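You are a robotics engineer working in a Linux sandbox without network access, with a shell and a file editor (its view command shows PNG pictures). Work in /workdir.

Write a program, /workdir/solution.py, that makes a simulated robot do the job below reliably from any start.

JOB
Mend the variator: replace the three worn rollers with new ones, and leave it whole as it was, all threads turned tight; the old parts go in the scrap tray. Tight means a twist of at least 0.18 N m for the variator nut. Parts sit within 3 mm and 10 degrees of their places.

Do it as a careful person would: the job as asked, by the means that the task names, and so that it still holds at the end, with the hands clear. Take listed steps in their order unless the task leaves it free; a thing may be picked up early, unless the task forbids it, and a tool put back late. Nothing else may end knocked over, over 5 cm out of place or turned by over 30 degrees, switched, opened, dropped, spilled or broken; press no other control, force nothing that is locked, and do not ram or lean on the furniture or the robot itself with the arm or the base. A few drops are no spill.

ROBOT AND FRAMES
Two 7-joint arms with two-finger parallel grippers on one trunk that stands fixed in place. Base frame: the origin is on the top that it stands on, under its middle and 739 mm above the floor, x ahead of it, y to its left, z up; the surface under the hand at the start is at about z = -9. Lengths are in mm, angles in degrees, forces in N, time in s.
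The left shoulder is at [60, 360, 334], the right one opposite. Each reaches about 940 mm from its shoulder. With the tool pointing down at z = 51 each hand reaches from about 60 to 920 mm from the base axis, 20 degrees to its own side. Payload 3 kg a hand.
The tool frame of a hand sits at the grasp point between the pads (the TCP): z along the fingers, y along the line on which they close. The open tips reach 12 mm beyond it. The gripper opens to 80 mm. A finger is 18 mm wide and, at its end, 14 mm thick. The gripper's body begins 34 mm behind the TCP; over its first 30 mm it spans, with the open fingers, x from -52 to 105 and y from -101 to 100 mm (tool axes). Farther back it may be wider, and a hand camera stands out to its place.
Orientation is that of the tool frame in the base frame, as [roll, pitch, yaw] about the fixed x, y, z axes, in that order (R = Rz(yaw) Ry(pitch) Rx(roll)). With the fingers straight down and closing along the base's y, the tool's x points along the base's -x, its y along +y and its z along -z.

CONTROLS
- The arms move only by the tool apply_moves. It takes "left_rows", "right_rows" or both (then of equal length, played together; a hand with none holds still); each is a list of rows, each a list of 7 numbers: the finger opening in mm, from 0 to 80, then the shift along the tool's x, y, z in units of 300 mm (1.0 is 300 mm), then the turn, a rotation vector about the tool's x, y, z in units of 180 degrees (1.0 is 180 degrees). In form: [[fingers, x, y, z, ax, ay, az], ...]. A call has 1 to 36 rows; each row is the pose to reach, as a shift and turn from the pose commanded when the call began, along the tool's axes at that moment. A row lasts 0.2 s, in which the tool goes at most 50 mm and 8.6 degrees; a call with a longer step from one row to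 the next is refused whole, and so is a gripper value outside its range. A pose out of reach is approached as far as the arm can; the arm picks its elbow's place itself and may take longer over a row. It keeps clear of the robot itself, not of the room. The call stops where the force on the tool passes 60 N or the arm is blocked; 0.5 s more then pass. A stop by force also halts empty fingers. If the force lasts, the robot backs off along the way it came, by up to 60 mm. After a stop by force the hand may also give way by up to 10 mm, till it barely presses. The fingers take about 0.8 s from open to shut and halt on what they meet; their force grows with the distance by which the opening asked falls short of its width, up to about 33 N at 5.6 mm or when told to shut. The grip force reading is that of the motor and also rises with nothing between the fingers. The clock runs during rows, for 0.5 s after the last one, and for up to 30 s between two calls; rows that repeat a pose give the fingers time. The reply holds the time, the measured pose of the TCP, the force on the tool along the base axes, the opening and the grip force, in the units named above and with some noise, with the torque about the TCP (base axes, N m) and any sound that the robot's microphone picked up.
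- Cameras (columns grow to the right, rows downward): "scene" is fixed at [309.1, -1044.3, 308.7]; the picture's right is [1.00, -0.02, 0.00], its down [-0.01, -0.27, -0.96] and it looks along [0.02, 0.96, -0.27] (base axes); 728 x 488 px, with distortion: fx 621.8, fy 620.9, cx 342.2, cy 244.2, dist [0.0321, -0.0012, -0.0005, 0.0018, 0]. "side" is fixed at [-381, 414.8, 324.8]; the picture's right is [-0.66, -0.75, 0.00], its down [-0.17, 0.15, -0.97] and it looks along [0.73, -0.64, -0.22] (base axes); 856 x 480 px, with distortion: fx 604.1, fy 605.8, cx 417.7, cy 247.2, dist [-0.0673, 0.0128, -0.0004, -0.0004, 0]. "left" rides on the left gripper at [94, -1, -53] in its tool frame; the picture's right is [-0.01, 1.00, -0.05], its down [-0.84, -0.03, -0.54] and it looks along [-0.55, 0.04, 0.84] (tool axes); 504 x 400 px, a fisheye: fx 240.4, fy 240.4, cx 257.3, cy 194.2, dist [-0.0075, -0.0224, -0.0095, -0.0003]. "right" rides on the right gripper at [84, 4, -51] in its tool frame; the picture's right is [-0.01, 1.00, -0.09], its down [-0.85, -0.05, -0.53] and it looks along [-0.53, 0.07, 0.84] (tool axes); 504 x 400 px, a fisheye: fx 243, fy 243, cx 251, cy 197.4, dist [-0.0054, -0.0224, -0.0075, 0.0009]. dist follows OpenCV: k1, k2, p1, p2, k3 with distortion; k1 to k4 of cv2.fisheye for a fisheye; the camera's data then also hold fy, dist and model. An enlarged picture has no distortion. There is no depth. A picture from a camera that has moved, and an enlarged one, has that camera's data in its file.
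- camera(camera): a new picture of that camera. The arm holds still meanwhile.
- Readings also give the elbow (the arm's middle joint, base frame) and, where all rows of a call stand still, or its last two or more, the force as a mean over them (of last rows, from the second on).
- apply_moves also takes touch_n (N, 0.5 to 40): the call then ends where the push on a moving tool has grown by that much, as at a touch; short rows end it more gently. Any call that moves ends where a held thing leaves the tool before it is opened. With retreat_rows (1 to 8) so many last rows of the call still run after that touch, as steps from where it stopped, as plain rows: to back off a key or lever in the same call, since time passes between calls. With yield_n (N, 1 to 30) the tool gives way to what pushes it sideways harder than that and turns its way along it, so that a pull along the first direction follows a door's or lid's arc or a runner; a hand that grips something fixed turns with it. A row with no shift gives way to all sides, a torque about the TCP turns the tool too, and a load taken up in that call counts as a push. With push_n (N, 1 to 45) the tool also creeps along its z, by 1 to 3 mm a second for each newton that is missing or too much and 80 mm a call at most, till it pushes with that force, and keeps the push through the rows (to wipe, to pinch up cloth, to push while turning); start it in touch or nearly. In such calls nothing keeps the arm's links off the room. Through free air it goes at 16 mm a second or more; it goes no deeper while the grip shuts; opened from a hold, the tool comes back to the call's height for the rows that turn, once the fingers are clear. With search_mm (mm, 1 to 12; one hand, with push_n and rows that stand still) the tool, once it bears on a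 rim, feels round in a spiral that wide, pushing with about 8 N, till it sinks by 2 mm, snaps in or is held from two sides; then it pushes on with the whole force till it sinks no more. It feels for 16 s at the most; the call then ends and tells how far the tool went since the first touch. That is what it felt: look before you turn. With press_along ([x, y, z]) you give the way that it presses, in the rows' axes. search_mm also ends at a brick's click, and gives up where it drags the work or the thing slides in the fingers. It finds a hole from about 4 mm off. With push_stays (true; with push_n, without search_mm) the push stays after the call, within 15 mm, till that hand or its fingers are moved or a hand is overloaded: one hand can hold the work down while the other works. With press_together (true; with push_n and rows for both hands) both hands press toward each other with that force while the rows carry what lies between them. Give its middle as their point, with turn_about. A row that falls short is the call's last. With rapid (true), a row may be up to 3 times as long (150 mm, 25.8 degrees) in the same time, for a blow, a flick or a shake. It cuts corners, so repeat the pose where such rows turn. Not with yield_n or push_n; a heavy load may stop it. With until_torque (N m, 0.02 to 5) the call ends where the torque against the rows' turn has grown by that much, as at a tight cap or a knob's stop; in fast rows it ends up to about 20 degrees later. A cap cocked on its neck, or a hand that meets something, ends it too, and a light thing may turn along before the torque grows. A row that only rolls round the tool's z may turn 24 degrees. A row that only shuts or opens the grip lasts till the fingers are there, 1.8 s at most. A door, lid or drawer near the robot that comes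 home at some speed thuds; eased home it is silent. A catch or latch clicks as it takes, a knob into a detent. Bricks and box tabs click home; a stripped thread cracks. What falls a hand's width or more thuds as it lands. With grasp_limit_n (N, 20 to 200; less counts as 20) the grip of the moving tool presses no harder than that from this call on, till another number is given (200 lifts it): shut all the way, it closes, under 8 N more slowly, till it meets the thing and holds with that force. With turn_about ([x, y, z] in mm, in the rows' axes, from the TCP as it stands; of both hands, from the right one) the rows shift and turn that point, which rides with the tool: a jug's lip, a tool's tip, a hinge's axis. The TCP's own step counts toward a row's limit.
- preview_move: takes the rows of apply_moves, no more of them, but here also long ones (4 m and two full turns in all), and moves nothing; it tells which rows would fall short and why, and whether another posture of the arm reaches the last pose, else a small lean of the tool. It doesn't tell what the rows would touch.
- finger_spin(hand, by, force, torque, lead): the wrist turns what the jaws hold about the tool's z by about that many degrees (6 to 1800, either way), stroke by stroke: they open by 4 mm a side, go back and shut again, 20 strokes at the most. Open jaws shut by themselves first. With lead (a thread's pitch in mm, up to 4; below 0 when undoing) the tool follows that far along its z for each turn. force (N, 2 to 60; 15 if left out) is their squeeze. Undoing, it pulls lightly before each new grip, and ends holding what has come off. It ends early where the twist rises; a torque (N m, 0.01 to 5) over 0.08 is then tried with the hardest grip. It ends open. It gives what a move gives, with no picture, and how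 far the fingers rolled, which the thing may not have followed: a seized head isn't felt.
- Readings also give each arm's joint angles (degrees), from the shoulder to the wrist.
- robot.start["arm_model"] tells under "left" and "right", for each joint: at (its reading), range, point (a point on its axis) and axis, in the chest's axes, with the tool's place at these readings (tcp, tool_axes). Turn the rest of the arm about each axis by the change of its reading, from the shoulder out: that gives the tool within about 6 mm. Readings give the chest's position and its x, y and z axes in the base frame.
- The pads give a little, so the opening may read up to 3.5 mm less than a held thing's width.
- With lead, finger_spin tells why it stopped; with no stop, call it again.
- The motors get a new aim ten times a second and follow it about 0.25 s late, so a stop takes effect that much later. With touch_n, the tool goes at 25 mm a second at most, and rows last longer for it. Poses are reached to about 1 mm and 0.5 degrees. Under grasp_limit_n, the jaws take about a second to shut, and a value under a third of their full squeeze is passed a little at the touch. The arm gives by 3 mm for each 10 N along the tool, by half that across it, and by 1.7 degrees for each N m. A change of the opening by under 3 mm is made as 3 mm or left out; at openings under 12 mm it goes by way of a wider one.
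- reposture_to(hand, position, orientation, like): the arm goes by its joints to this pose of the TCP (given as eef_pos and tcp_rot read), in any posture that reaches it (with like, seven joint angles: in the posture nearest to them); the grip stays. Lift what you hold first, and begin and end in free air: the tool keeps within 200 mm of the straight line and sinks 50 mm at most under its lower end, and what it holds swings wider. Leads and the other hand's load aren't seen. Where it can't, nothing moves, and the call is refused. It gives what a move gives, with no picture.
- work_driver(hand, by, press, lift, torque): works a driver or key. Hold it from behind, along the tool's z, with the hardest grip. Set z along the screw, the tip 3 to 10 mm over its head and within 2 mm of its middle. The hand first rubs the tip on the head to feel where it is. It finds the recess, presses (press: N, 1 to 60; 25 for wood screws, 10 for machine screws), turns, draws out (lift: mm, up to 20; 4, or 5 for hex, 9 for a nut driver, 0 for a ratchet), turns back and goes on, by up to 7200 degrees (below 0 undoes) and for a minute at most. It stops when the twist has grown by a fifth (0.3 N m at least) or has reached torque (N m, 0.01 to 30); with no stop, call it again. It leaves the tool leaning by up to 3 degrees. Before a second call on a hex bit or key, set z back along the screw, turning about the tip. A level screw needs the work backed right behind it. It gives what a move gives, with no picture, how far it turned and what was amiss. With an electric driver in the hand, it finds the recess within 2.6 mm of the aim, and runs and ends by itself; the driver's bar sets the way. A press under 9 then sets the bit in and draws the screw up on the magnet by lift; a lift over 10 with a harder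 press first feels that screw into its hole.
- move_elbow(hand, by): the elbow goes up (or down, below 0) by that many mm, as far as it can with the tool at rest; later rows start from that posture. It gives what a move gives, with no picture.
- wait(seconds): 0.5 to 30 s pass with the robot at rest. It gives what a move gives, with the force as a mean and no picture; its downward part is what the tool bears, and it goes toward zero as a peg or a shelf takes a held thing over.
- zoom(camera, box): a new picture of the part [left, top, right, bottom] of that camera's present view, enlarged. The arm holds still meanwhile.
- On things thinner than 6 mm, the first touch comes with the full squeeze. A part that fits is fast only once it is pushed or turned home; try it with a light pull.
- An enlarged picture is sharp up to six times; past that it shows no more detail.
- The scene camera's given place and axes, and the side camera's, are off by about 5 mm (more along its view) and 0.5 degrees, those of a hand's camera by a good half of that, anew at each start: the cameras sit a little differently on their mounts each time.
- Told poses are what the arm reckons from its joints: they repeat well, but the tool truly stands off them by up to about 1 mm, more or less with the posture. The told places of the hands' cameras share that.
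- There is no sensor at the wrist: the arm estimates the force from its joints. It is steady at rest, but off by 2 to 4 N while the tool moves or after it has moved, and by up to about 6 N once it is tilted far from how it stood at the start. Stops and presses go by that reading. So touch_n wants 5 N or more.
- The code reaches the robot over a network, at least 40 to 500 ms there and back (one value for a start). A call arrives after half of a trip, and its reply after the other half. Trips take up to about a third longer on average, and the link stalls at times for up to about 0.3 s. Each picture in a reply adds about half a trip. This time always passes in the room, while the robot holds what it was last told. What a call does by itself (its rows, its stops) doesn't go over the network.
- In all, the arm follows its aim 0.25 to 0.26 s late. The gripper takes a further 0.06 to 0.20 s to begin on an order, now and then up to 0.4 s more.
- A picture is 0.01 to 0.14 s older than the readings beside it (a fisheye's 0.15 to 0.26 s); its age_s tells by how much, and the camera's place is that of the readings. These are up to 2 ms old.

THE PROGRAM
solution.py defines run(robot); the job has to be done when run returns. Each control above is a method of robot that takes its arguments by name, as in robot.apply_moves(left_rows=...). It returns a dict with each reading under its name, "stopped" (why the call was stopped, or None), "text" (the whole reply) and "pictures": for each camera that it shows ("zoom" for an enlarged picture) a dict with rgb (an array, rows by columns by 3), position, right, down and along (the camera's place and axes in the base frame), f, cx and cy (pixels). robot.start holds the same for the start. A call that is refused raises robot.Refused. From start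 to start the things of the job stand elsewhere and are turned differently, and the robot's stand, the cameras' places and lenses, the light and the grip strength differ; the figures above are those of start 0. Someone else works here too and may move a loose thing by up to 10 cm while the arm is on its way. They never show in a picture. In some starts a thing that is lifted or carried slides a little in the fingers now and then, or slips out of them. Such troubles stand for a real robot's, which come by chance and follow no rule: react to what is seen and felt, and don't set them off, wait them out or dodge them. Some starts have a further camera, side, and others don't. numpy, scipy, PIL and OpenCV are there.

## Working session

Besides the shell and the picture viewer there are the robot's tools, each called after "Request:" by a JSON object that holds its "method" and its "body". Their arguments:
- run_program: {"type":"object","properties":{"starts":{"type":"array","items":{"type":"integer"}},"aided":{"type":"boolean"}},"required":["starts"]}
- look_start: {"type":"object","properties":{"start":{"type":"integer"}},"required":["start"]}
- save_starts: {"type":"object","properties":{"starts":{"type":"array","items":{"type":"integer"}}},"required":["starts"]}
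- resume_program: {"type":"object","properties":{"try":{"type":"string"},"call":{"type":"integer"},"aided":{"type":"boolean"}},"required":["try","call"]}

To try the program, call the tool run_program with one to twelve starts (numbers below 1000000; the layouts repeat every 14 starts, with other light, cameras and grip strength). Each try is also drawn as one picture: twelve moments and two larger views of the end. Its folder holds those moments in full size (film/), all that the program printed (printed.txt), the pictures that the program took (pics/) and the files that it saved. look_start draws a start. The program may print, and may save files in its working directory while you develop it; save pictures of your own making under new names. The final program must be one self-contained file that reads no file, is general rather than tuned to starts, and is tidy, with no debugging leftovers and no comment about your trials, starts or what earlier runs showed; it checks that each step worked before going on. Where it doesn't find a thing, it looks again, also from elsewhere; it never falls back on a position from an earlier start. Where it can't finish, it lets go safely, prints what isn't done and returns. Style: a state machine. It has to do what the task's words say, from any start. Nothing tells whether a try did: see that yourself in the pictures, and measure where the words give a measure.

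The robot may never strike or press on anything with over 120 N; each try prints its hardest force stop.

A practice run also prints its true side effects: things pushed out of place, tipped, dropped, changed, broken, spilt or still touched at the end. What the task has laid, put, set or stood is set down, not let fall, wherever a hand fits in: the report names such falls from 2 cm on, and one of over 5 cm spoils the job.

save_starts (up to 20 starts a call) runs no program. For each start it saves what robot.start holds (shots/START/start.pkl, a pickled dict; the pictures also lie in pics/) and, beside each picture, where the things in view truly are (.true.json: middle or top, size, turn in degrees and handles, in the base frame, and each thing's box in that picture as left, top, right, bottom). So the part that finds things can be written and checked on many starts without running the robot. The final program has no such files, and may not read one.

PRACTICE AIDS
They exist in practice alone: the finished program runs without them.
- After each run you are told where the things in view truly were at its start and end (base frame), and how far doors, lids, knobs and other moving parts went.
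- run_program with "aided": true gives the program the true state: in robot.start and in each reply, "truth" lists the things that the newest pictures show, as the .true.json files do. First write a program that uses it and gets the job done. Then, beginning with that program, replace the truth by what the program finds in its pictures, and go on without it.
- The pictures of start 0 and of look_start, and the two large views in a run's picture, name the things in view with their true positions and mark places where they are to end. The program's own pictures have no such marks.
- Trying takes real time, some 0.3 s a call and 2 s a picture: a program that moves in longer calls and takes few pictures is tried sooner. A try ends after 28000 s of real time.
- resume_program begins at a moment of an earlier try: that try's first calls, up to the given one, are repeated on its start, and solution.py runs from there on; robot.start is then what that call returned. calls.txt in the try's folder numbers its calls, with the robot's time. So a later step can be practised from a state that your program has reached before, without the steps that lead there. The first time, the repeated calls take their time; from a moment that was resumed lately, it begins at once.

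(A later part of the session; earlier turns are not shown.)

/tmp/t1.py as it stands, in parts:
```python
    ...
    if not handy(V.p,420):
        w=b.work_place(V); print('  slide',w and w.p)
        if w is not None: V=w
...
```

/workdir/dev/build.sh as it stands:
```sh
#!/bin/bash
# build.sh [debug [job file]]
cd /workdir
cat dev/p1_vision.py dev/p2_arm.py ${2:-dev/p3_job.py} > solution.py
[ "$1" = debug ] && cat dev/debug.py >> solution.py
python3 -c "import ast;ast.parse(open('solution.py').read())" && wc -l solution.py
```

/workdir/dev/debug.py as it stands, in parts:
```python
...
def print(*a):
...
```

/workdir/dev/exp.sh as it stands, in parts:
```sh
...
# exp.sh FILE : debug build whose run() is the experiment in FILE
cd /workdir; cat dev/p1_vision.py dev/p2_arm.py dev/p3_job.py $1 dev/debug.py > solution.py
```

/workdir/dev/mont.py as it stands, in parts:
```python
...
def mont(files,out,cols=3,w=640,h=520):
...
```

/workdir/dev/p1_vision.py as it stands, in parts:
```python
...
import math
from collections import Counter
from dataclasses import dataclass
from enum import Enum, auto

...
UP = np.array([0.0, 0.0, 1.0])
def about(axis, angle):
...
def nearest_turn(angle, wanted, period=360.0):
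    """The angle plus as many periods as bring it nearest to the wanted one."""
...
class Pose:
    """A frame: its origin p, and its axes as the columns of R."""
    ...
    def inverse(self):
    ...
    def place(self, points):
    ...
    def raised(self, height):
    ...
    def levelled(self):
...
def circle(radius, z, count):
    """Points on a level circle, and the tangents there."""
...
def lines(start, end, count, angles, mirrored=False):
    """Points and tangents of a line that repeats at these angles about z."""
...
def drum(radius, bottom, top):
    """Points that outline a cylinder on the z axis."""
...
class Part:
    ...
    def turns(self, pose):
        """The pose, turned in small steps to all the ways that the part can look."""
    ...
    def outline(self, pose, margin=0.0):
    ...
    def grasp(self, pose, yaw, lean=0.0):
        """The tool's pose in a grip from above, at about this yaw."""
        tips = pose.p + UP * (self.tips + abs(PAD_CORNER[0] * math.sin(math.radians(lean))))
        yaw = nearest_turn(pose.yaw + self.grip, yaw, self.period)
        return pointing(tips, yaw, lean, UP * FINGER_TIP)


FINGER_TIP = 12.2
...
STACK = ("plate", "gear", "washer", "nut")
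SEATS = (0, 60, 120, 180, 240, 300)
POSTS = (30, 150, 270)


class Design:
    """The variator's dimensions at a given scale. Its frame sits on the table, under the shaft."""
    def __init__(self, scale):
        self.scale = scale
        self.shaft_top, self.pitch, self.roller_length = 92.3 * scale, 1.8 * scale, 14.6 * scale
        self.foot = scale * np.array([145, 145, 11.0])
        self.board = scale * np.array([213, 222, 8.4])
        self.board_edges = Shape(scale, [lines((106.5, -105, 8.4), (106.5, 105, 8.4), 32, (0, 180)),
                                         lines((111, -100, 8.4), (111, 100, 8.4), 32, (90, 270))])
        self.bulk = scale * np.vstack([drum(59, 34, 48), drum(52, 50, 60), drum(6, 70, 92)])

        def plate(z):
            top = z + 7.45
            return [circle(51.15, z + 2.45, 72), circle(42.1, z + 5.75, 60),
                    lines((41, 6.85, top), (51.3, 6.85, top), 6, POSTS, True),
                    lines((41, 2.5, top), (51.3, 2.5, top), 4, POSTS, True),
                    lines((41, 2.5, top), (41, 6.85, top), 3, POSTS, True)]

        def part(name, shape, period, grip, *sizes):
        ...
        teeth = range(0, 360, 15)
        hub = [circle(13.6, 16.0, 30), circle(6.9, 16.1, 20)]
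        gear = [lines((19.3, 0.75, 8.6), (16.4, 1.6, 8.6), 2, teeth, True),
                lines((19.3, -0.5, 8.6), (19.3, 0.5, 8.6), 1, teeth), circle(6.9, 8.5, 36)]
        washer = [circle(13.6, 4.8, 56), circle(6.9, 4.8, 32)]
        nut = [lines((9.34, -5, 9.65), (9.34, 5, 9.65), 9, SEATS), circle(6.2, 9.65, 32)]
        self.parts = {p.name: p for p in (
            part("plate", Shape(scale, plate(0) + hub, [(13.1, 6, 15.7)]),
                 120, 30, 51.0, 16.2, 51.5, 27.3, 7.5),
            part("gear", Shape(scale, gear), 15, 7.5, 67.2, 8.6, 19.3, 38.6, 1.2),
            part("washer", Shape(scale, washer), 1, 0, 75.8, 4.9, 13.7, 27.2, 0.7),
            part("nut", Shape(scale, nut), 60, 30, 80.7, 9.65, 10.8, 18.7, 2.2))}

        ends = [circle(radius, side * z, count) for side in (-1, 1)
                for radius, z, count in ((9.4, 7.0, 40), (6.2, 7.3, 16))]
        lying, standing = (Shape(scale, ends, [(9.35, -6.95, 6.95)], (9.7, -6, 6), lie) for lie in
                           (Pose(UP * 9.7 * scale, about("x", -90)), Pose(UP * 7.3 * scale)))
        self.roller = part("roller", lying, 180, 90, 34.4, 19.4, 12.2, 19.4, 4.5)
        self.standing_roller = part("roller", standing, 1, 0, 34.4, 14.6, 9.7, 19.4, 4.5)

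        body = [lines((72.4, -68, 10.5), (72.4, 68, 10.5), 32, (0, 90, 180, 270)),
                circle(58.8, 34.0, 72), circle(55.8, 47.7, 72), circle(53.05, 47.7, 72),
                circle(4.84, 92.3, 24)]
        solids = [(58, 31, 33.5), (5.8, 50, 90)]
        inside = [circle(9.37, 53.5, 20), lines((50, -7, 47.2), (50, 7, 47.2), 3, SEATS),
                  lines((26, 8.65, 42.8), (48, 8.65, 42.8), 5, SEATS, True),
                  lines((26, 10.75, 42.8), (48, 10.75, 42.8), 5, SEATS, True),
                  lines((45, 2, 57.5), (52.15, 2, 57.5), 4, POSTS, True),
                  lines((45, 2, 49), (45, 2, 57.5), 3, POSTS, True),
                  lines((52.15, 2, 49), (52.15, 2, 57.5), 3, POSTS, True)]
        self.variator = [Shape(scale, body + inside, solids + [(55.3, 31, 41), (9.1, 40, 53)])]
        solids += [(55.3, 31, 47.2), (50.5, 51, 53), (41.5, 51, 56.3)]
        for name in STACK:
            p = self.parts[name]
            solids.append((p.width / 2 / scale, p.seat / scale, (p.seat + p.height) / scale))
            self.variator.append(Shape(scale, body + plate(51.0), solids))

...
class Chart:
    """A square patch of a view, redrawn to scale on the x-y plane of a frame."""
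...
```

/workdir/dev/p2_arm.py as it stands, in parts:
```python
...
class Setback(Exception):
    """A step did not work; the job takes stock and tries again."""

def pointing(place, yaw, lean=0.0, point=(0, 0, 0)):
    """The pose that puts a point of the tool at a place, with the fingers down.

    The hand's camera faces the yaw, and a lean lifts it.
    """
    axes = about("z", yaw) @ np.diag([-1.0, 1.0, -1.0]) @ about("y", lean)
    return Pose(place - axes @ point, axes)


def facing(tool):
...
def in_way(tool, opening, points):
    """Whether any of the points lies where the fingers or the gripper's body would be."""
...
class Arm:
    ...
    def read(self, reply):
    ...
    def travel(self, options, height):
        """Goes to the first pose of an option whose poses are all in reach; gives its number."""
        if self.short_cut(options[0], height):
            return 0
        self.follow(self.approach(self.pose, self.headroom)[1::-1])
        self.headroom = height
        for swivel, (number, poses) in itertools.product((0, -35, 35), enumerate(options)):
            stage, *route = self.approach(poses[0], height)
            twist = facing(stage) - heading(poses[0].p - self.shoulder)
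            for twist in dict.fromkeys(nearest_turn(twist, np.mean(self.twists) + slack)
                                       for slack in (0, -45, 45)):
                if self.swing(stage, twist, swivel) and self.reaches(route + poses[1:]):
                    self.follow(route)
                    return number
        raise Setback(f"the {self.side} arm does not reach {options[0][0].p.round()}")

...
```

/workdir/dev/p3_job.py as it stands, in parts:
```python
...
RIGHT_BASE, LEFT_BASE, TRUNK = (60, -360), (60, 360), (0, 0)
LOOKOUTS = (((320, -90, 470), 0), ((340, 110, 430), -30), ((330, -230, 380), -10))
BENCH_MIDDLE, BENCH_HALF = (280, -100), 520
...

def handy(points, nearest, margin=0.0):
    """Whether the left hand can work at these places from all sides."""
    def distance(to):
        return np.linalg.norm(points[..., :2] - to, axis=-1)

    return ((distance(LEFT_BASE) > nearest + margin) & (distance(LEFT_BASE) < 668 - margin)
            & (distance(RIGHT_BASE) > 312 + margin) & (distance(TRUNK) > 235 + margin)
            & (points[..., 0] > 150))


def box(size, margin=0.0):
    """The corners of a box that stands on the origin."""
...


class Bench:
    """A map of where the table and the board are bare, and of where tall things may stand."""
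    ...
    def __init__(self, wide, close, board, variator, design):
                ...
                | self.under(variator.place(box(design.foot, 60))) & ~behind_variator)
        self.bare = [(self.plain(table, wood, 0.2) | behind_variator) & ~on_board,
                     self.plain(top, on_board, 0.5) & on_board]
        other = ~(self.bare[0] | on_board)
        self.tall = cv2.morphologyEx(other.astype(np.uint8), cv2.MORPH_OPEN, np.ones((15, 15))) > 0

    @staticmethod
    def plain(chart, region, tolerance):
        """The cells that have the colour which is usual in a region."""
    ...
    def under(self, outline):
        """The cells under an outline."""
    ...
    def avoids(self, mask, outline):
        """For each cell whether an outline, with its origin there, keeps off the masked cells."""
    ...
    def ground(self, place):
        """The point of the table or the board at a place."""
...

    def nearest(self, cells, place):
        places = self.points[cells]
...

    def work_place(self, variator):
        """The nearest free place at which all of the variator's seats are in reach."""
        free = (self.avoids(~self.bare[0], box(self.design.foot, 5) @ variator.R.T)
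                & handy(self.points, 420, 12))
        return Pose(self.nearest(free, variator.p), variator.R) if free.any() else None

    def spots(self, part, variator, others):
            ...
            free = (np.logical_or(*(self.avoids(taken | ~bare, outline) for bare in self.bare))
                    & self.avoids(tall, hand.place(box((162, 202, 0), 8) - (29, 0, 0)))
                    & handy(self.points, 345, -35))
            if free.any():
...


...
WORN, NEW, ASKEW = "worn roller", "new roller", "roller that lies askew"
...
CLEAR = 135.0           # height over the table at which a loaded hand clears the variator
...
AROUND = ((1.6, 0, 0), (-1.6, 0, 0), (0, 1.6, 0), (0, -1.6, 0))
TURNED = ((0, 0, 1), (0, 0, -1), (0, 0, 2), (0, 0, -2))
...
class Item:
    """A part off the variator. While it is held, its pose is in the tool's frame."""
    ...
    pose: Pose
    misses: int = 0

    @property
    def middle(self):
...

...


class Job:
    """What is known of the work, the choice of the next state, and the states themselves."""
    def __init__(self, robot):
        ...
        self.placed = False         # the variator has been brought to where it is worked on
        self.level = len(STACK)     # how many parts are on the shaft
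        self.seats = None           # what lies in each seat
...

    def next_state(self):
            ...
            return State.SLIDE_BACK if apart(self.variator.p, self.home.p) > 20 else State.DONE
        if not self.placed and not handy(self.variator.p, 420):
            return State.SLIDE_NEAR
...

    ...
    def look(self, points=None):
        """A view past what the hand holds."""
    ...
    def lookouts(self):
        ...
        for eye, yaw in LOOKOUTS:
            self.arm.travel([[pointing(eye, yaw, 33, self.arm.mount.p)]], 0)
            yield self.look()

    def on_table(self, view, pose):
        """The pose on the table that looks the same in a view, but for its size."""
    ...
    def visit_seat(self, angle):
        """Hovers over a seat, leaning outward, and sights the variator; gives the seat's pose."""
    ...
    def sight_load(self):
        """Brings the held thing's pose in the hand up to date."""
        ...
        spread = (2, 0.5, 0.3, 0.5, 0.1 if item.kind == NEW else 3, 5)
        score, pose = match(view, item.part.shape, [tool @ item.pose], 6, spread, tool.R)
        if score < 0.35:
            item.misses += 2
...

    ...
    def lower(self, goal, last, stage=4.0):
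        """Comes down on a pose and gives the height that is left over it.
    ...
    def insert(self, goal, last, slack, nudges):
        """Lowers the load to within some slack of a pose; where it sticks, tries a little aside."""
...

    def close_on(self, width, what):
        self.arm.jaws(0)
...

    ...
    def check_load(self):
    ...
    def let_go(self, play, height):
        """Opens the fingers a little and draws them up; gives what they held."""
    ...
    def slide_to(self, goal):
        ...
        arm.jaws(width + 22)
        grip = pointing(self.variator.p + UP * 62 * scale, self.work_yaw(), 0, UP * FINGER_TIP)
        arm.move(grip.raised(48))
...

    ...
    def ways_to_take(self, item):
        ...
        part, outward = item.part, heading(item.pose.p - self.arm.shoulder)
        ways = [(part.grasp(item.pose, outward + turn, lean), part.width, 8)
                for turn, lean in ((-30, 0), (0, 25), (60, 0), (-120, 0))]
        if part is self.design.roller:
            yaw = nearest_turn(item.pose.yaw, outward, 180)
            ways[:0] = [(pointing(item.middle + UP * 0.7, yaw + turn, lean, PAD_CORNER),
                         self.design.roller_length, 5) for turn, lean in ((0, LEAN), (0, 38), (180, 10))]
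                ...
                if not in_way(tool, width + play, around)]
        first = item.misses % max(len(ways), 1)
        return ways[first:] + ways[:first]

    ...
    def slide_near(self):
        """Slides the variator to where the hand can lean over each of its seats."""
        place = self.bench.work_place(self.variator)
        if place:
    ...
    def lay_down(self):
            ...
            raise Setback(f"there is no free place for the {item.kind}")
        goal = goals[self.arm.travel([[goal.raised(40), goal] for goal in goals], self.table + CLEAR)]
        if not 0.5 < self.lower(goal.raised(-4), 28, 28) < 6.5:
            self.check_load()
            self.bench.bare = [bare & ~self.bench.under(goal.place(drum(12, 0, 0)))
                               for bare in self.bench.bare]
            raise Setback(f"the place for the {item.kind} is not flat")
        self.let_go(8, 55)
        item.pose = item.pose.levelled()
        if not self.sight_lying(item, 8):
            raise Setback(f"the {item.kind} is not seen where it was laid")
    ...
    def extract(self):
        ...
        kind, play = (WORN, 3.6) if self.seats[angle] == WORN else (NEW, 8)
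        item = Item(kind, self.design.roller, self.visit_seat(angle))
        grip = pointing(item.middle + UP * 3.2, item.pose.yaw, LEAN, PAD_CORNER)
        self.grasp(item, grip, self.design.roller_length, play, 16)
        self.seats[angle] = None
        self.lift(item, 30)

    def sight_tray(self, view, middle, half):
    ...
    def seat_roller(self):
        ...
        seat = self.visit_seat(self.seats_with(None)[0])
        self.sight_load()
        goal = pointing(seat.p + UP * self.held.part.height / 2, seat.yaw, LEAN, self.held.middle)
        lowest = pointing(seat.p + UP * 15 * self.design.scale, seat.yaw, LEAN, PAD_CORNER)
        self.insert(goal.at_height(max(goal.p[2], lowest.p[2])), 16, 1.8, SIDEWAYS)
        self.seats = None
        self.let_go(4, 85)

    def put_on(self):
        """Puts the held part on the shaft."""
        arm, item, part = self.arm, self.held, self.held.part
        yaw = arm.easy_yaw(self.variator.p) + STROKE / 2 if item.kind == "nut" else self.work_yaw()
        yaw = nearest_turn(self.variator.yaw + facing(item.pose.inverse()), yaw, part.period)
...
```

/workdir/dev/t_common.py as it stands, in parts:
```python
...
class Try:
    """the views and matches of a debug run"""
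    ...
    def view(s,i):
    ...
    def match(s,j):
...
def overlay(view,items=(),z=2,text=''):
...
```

```bash
cd /workdir && cat > /tmp/a.py <<'E'
import sys; sys.path.insert(0,'/workdir/dev')
from t_common import *
T=Try('016_start2')
for j,m in enumerate(T.matches[:14]): print(j,m['view'],m['who'])
j=[j for j,m in enumerate(T.matches) if 'find_blue' in m['who']][-1]
close,_,B,m=T.match(j); wide=T.view(m['view']-1); table=-5.7; D=Design(.9538)
J=Job.__new__(Job); J.table=table; B=J.on_table(close,B); V=Pose((353,-223,table),about('z',-140))
raw=overlay(wide,z=2)
b=Bench(wide,close,B,V,D)
im=Chart(wide,Pose((*BENCH_MIDDLE,table)),BENCH_HALF,2).rgb[...,::-1].copy()
im[b.bare[0]]+=(0,35,0); im[b.bare[1]]+=(0,50,50); im[b.tall]*=0.5
im=np.clip(im,0,255).astype(np.uint8)
px=lambda p:tuple(int(v) for v in (p[:2]-b.points[0,0,:2])/2)
cv2.polylines(im,[cv2.convexHull(np.array([px(p) for p in Pose((586,-221,0),about('z',-86)).place(box((449,206,0)))]))],True,(255,255,255))
cv2.polylines(im,[cv2.convexHull(np.array([px(p) for p in Pose((405,-74,0),about('z',-70)).place(box((162, 202, 0), 0) - (29, 0, 0))]))],True,(0,0,255))
mont([raw,cv2.resize(im[100:420,130:450],None,fx=2,fy=2),cv2.imread('runs/016_start2/film/10_868s.png')],'/tmp/m.jpg',3,600,520)
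E
python3 /tmp/a.py >/dev/null
```

```text
(no output)
```

View /tmp/m.jpg

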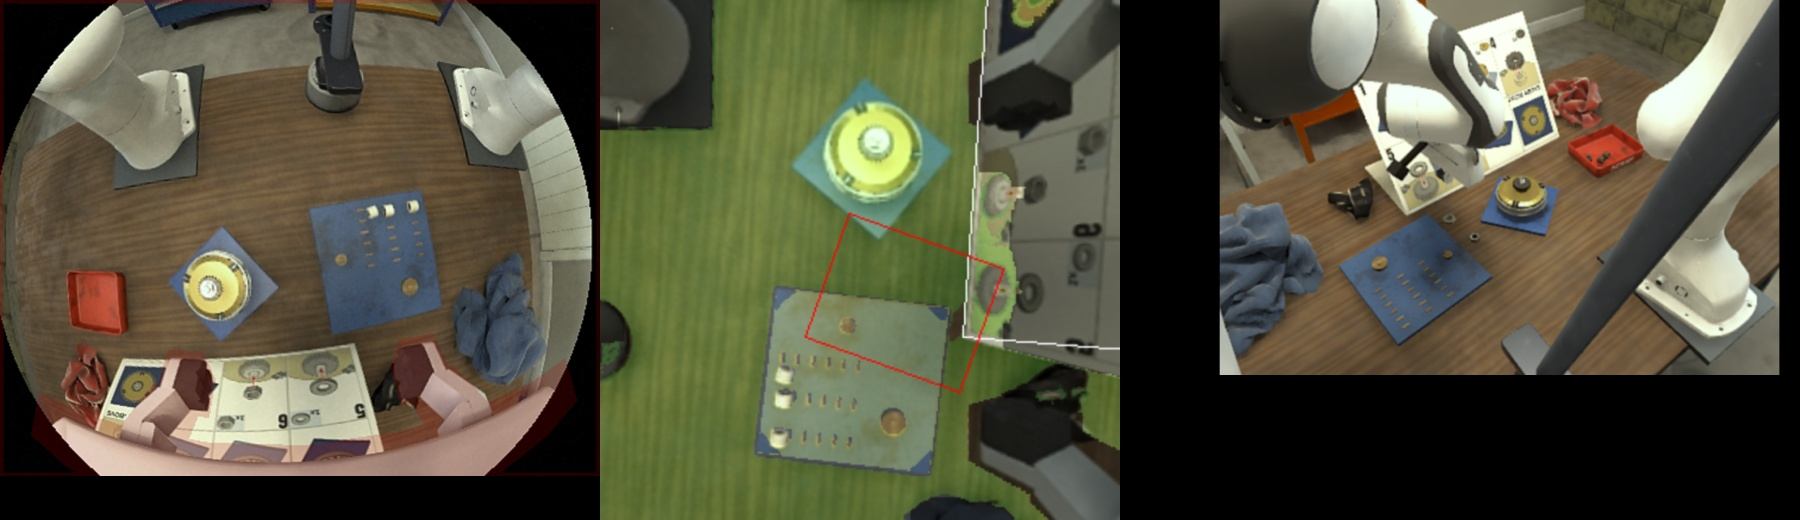

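```bash
cd /workdir && cat > dev/ed.py <<'E'
def edit(name,*pairs):
    f=f'/workdir/dev/{name}.py'; s=open(f).read()
    for a,b in zip(pairs[::2],pairs[1::2]):
        assert s.count(a)==1,(s.count(a),a)
        s=s.replace(a,b)
    open(f,'w').write(s)
E
cat > /tmp/e.py <<'E'
import sys; sys.path.insert(0,'/workdir/dev')
from ed import edit
edit('p1_vision',
'92.3 * scale, 1.8','93.6 * scale, 1.8',
'[145, 145, 11.0]','[145, 145, 12.3]',
'[213, 222, 8.4]','[213, 222, 8.9]',
'lines((106.5, -105, 8.4), (106.5, 105, 8.4)','lines((106.5, -105, 8.9), (106.5, 105, 8.9)',
'lines((111, -100, 8.4), (111, 100, 8.4)','lines((111, -100, 8.9), (111, 100, 8.9)',
'drum(59, 34, 48), drum(52, 50, 60), drum(6, 70, 92)','drum(59, 35, 49), drum(52, 51, 61), drum(6, 71, 94)',
'120, 30, 51.0, 16.2','120, 30, 52.2, 16.2',
'15, 7.5, 67.2,','15, 7.5, 68.5,',
'1, 0, 75.8,','1, 0, 77.1,',
'60, 30, 80.7,','60, 30, 82.0,',
'180, 90, 34.4,','180, 90, 35.7,',
'1, 0, 34.4,','1, 0, 35.7,',
'(72.4, -68, 10.5), (72.4, 68, 10.5)','(72.4, -68, 11.8), (72.4, 68, 11.8)',
'circle(58.8, 34.0, 72), circle(55.8, 47.7, 72), circle(53.05, 47.7, 72)','circle(58.8, 35.3, 72), circle(55.8, 49, 72), circle(53.05, 49, 72)',
'circle(4.84, 92.3, 24)','circle(4.84, 93.6, 24)',
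'[(58, 31, 33.5), (5.8, 50, 90)]','[(58, 32, 34.8), (5.8, 51, 91)]',
'circle(9.37, 53.5, 20), lines((50, -7, 47.2), (50, 7, 47.2)','circle(9.37, 54.8, 20), lines((50, -7, 48.5), (50, 7, 48.5)',
'(26, 8.65, 42.8), (48, 8.65, 42.8)','(26, 8.65, 44.1), (48, 8.65, 44.1)',
'(26, 10.75, 42.8), (48, 10.75, 42.8)','(26, 10.75, 44.1), (48, 10.75, 44.1)',
'(45, 2, 57.5), (52.15, 2, 57.5), 4','(45, 2, 58.8), (52.15, 2, 58.8), 4',
'(45, 2, 49), (45, 2, 57.5)','(45, 2, 50.3), (45, 2, 58.8)',
'(52.15, 2, 49), (52.15, 2, 57.5)','(52.15, 2, 50.3), (52.15, 2, 58.8)',
'[(55.3, 31, 41), (9.1, 40, 53)]','[(55.3, 32, 42), (9.1, 41, 54.3)]',
'[(55.3, 31, 47.2), (50.5, 51, 53), (41.5, 51, 56.3)]','[(55.3, 32, 48.5), (50.5, 52.3, 54.3), (41.5, 52.3, 57.6)]',
'plate(51.0)','plate(52.3)',
'''        yaw = nearest_turn(pose.yaw + self.grip, yaw, self.period)
''','''        yaw = nearest_turn(pose.yaw + self.grip, yaw, self.period)
        if self.name == "plate":
            yaw = nearest_turn(pose.yaw, yaw, HUB_FACET)
''',
'''POSTS = (30, 150, 270)
''','''POSTS = (30, 150, 270)
HUB_FACET = 18          # the plate's hub has flats this far apart, and rolls onto them in a grip
''')
edit('p2_arm',
'''def pointing(''','''class OutOfReach(Setback):
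    """The arm finds no posture for a pose."""


def pointing(''',
'raise Setback(f"the {self.side} arm does not reach','raise OutOfReach(f"the {self.side} arm does not reach')
edit('p3_job',
'(distance(RIGHT_BASE) > 312 + margin)','(distance(RIGHT_BASE) > 340 + margin)',
'''        self.bare = [(self.plain(table, wood, 0.2) | behind_variator) & ~on_board,
                     self.plain(top, on_board, 0.5) & on_board]
        other = ~(self.bare[0] | on_board)
        self.tall = cv2.morphologyEx(other.astype(np.uint8), cv2.MORPH_OPEN, np.ones((15, 15))) > 0
''','''        low = self.broad(self.plain(table, wood, 0.2) | behind_variator | on_board, 10)
        patches = cv2.connectedComponents(low.astype(np.uint8))[1]
        low &= np.isin(patches, patches[on_board | behind_variator])
        self.bare = [low & ~on_board, self.plain(top, on_board, 0.5) & on_board]
        self.tall = self.broad(~self.broad(~self.broad(~low, 8), 30), 30)

    def broad(self, mask, width):
        """The parts of a mask that are at least this wide."""
        square = np.ones((int(width / self.CELL) | 1,) * 2)
        return cv2.morphologyEx(mask.astype(np.uint8), cv2.MORPH_OPEN, square) > 0
''',
'''    def work_place(self, variator):
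        """The nearest free place at which all of the variator's seats are in reach."""
        free = (self.avoids(~self.bare[0], box(self.design.foot, 5) @ variator.R.T)
                & handy(self.points, 420, 12))
''','''    def work_place(self, variator, others, margin):
        """The nearest free place at which all of the variator's seats are in reach."""
        taken = np.any([~self.bare[0]] + [self.under(item.outline(20)) for item in others], axis=0)
        free = (self.avoids(taken, box(self.design.foot, 5) @ variator.R.T)
                & self.avoids(self.tall, drum(110, 0, 0)) & handy(self.points, 420, margin + 8))
''',
'hand.place(box((162, 202, 0), 8) - (29, 0, 0))','hand.place(box((162, 202, 0), 12) - (29, 0, 0))',
'handy(self.points, 345, -35)','handy(self.points, 350, -45)',
'''    misses: int = 0
''','''    misses: int = 0
    yaw: float = None       # the hand's, when it laid the part down
''',
'''        self.level = len(STACK)     # how''','''        self.margin = 0.0           # by which that place lies within the hand's reach
        self.level = len(STACK)     # how''',
'not handy(self.variator.p, 420):','not handy(self.variator.p, 420, self.margin):',
'''            self.arm.travel([[pointing(eye, yaw, 33, self.arm.mount.p)]], 0)
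            yield self.look()
''','''            with suppress(OutOfReach):
                self.arm.travel([[pointing(eye, yaw, 33, self.arm.mount.p)]], 0)
                yield self.look()
''',
'''        score, pose = match(view, item.part.shape, [tool @ item.pose], 6, spread, tool.R)
''','''        guesses = [tool @ item.pose] if item.kind == NEW else item.part.turns(tool @ item.pose)
        score, pose = match(view, item.part.shape, guesses, 6, spread, tool.R)
''',
'UP * 62 * scale','UP * 63.3 * scale',
'''        ways = [(part.grasp(item.pose, outward + turn, lean), part.width, 8)
                for turn, lean in ((-30, 0), (0, 25), (60, 0), (-120, 0))]
''','''        usual = -30 if item.yaw is None else item.yaw - outward
        ways = [(part.grasp(item.pose, outward + turn, lean), part.width, 8)
                for turn, lean in ((usual, 0), (0, 25), (60, 0), (-120, 0))]
''',
'item.middle + UP * 0.7,','item.middle + UP * 1.3,',
'''        first = item.misses % max''','''        tall = self.bench.points[self.bench.tall][::7] + UP * 80
        ways.sort(key=lambda way: part.name in STACK and in_way(way[0], 0, tall))
        first = item.misses % max''',
'self.bench.work_place(self.variator)','self.bench.work_place(self.variator, self.lying, self.margin)',
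'''        if not 0.5 < self.lower(goal.raised(-4), 28, 28) < 6.5:''','''        if not 1 < self.lower(goal.raised(-4), 28, 28) < 7:''',
'''        self.let_go(8, 55)
        item.pose = item.pose.levelled()
''','''        self.let_go(8, 55)
        item.pose, item.yaw = Pose(self.bench.ground(item.pose.p), item.pose.R).levelled(), facing(goal)
''',
'''        item = Item(kind, self.design.roller, self.visit_seat(angle))
''','''        try:
            item = Item(kind, self.design.roller, self.visit_seat(angle))
        except OutOfReach:
            self.placed, self.margin = False, self.margin + 20
            raise
''',
'''        self.sight_load()
        hand = item.pose.inverse()
        rest = self.design.shaft_top - 3.2 if item.kind == "nut" else part.seat
        seat = Pose(self.variator.p + UP * rest,
                    about("z", nearest_turn(self.variator.yaw, yaw - facing(hand), part.period)))
        goal = seat @ hand
        entry = goal.raised(self.design.shaft_top - 5 - rest)
        self.insert(entry, 18, 3.4, AROUND)
        if item.kind != "nut":
            self.insert(goal.raised(-1.5), arm.pose.p[2] - goal.p[2] + 1.5, 2.8, TURNED)
''','''        height = self.design.shaft_top - 5
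        in_line = self.line_up()
        self.insert(in_line.raised(height), 18, 3.4, AROUND)
        if item.kind == "plate":
            self.insert(in_line.raised(part.seat + 12), height - part.seat - 12, 2.8, AROUND)
            in_line, height = self.line_up(), part.seat + 12
        if item.kind != "nut":
            self.insert(in_line.raised(part.seat - 1.5), height - part.seat + 1.5, 2.8, TURNED)
''',
'''    def close_on(self''','''    def line_up(self):
        """Sights the load; gives the tool's pose that has it on the variator's axis, at its foot."""
        self.sight_load()
        hand = self.held.pose.inverse()
        yaw = nearest_turn(self.variator.yaw, facing(self.arm.pose) - facing(hand),
                           self.held.part.period)
        return Pose(self.variator.p, about("z", yaw)) @ hand

    def close_on(self''')
edit('p1_vision','from collections import Counter\n','from collections import Counter\nfrom contextlib import suppress\n')
E
python3 /tmp/e.py && sed -i 's/b.work_place(V)/b.work_place(V,[],0)/' /tmp/t1.py && cp /tmp/t1.py dev/t_bench.py && python3 /tmp/t1.py
```

```text
  tray 0.87 [ 380. -490.   -7.] 87
  slide [ 370. -200.   -7.]
   plate -25 [ 236. -122.   -7.] 3;   nut -70 [322. -88.  -7.] 5;   washer -70 [276.   -14.     1.59] 5;   gear -25 [368.    -4.     1.59] 3;6.2
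  tray 0.72 [ 387.5 -325.    -8. ] 90
  slide [272. -84.  -8.]
   plate -70 [184.  56.  -8.] 4;   nut -70 [296.  56.  -8.] 5;   washer -115 [356.  14.  -8.] 5;   gear 20 [424.  32.  -8.] 2;5.8
  tray 0.78 [ 410. -450.   -5.] 90
  slide [ 342. -156.   -5.]
   plate -70 [294. -18.  -5.] 5;   nut -70 [218. -70.  -5.] 5;   washer -70 [196. -20.  -5.] 5;   gear -70 [342.    72.     3.59] 5;5.6
  tray 0.84 [ 397.5 -435.    -2. ] 126
   plate -70 [ 206. -100.   -2.] 3;   nut -70 [336. -52.  -2.] 5;   washer -70 [300.     6.     6.59] 5;   gear -70 [296.    68.     6.59] 3;5.9
  tray 0.76 [ 357.5 -347.5   -5. ] 90
  slide [236. -58.  -5.]
   plate -25 [ 402. -126.   -5.] 2;   nut -70 [250.    78.     3.65] 5;   washer -25 [326.   102.     3.65] 3;   gear -160 [354. -14.  -5.] 2;6.2
  tray 0.86 [ 327.5 -327.5   -2. ] 114
   plate -70 [186.  44.  -2.] 5;   nut -70 [294.  50.  -2.] 5;   washer -70 [340.   136.     6.53] 5;   gear -115 [360.   196.     6.53] 5;6.1
```

View /tmp/m.jpg

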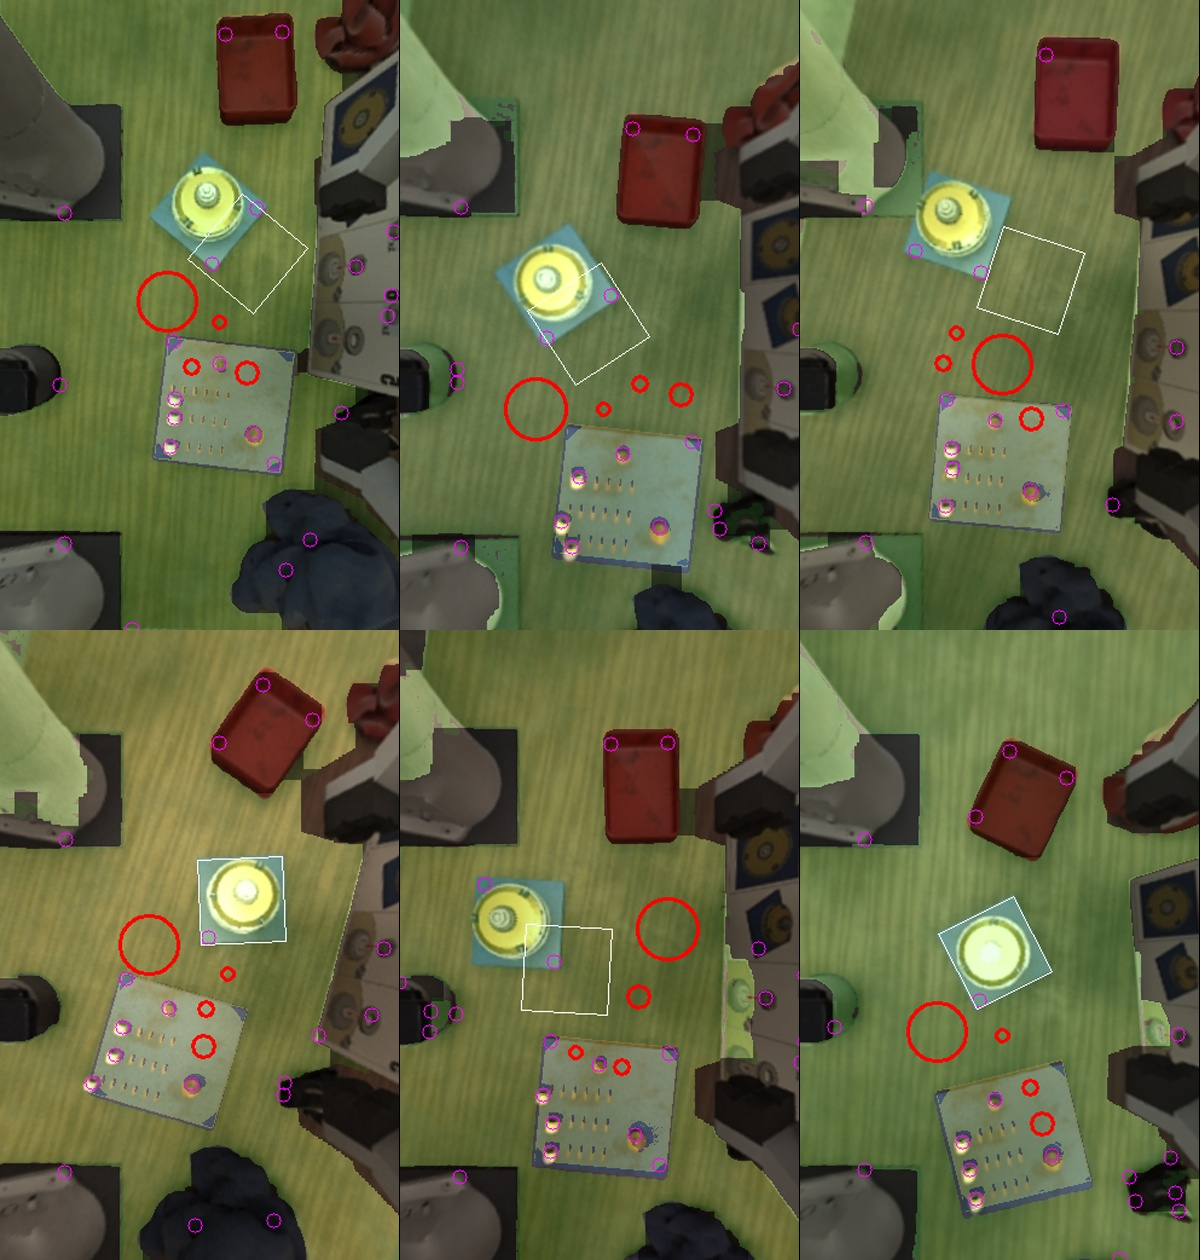

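```bash
cd /workdir && cat > /tmp/e.py <<'E'
import sys; sys.path.insert(0,'/workdir/dev')
from ed import edit
s=open('/workdir/dev/p3_job.py').read()
old=s[s.index('def handy('):s.index('def box(')]
edit('p3_job',
old,'''def in_zone(points, zone, margin=0.0):
    """Whether these places lie in a zone, by some margin."""
    distances = np.linalg.norm(points[..., None, :2] - (LEFT_BASE, RIGHT_BASE, TRUNK), axis=-1)
    return (distances > np.add(zone[:3], margin)).all(-1) & (distances[..., 0] < zone[3] - margin)


''',
'''LOOKOUTS = (''','''# Zones: the least distances from those three, and the greatest from the left arm's base.
WORK_ZONE = (420, 340, 260, 668)        # the hand can lean to all sides
PARK_ZONE = (305, 285, 195, 720)        # the hand can stand upright
LOOKOUTS = (''',
'handy(self.points, 420, margin + 8)','in_zone(self.points, WORK_ZONE, margin + 8)',
'handy(self.points, 350, -45)','in_zone(self.points, PARK_ZONE)',
'handy(self.variator.p, 420, self.margin)','in_zone(self.variator.p, WORK_ZONE, self.margin)',
'''        low = self.broad(self.plain(table, wood, 0.2) | behind_variator | on_board, 10)
        patches = cv2.connectedComponents(low.astype(np.uint8))[1]
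        low &= np.isin(patches, patches[on_board | behind_variator])
''','''        low = self.plain(table, wood, 0.2) | behind_variator | on_board
''',
'self.broad(~self.broad(~self.broad(~low, 8), 30), 30)','~self.broad(~self.broad(~low, 30), 150)',
'''    def nearest(self, cells''','''    def shun(self, place):
        self.bare = [bare & ~self.under(place + drum(15, 0, 0)) for bare in self.bare]

    def nearest(self, cells''',
'''        goal = goals[self.arm.travel([[goal.raised(40), goal] for goal in goals], self.table + CLEAR)]
''','''        self.bench.shun(goals[0].p)
        goal = goals[self.arm.travel([[goal.raised(40), goal] for goal in goals], self.table + CLEAR)]
        self.bench.shun(goal.p)
''',
'''            self.bench.bare = [bare & ~self.bench.under(goal.place(drum(12, 0, 0)))
                               for bare in self.bench.bare]
''','')
edit('p3_job','''        self.bench.shun(goals[0].p)
        goal = goals[self.arm.travel([[goal.raised(40), goal] for goal in goals], self.table + CLEAR)]
        self.bench.shun(goal.p)
        if not 1 < self.lower(goal.raised(-4), 28, 28) < 7:
            self.check_load()
            raise Setback(f"the place for the {item.kind} is not flat")
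''','''        goal = goals[0]
        try:
            options = [[goal.raised(40), goal] for goal in goals]
            goal = goals[self.arm.travel(options, self.table + CLEAR)]
            if not 1 < self.lower(goal.raised(-4), 28, 28) < 7:
                raise Setback(f"the place for the {item.kind} is not flat")
        except Setback:
            self.bench.shun(goal.p)
            raise
''')
E
python3 /tmp/e.py && sed -i 's/not handy(V.p,420)/not in_zone(V.p,WORK_ZONE)/' dev/t_bench.py && python3 dev/t_bench.py | grep -v tray; dev/build.sh debug
```

```text
  slide [ 372. -204.   -7.]
   plate -70 [ 240. -122.   -7.] 5;   nut -70 [328. -90.  -7.] 5;   washer -70 [374.   -24.     1.59] 5;   gear -70 [186. -60.  -7.] 4;5.9
  slide [272. -84.  -8.]
   plate -160 [366.  34.  -8.] 5;   nut -70 [194.  24.  -8.] 5;   washer -70 [194.  80.  -8.] 5;   gear -25 [368.  140.    0.9] 5;5.9
  slide [ 342. -156.   -5.]
   plate -70 [294. -18.  -5.] 5;   nut -70 [218. -70.  -5.] 5;   washer -70 [390.  -8.  -5.] 5;   gear -70 [196.   4.  -5.] 5;5.7
   plate -70 [ 206. -100.   -2.] 4;   nut -70 [336. -52.  -2.] 5;   washer -115 [406. -38.  -2.] 5;   gear -70 [298.    10.     6.59] 5;5.6
  slide [260. -74.  -5.]
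  none plate
   nut -70 [250.    78.     3.65] 5;   washer -25 [326.   102.     3.65] 2;  none gear
5.7
   plate -70 [190.  52.  -2.] 5;   nut -70 [294.  50.  -2.] 5;   washer -70 [340.   136.     6.53] 5;   gear 20 [462. -52.  -2.] 5;5.9
1634 solution.py
```

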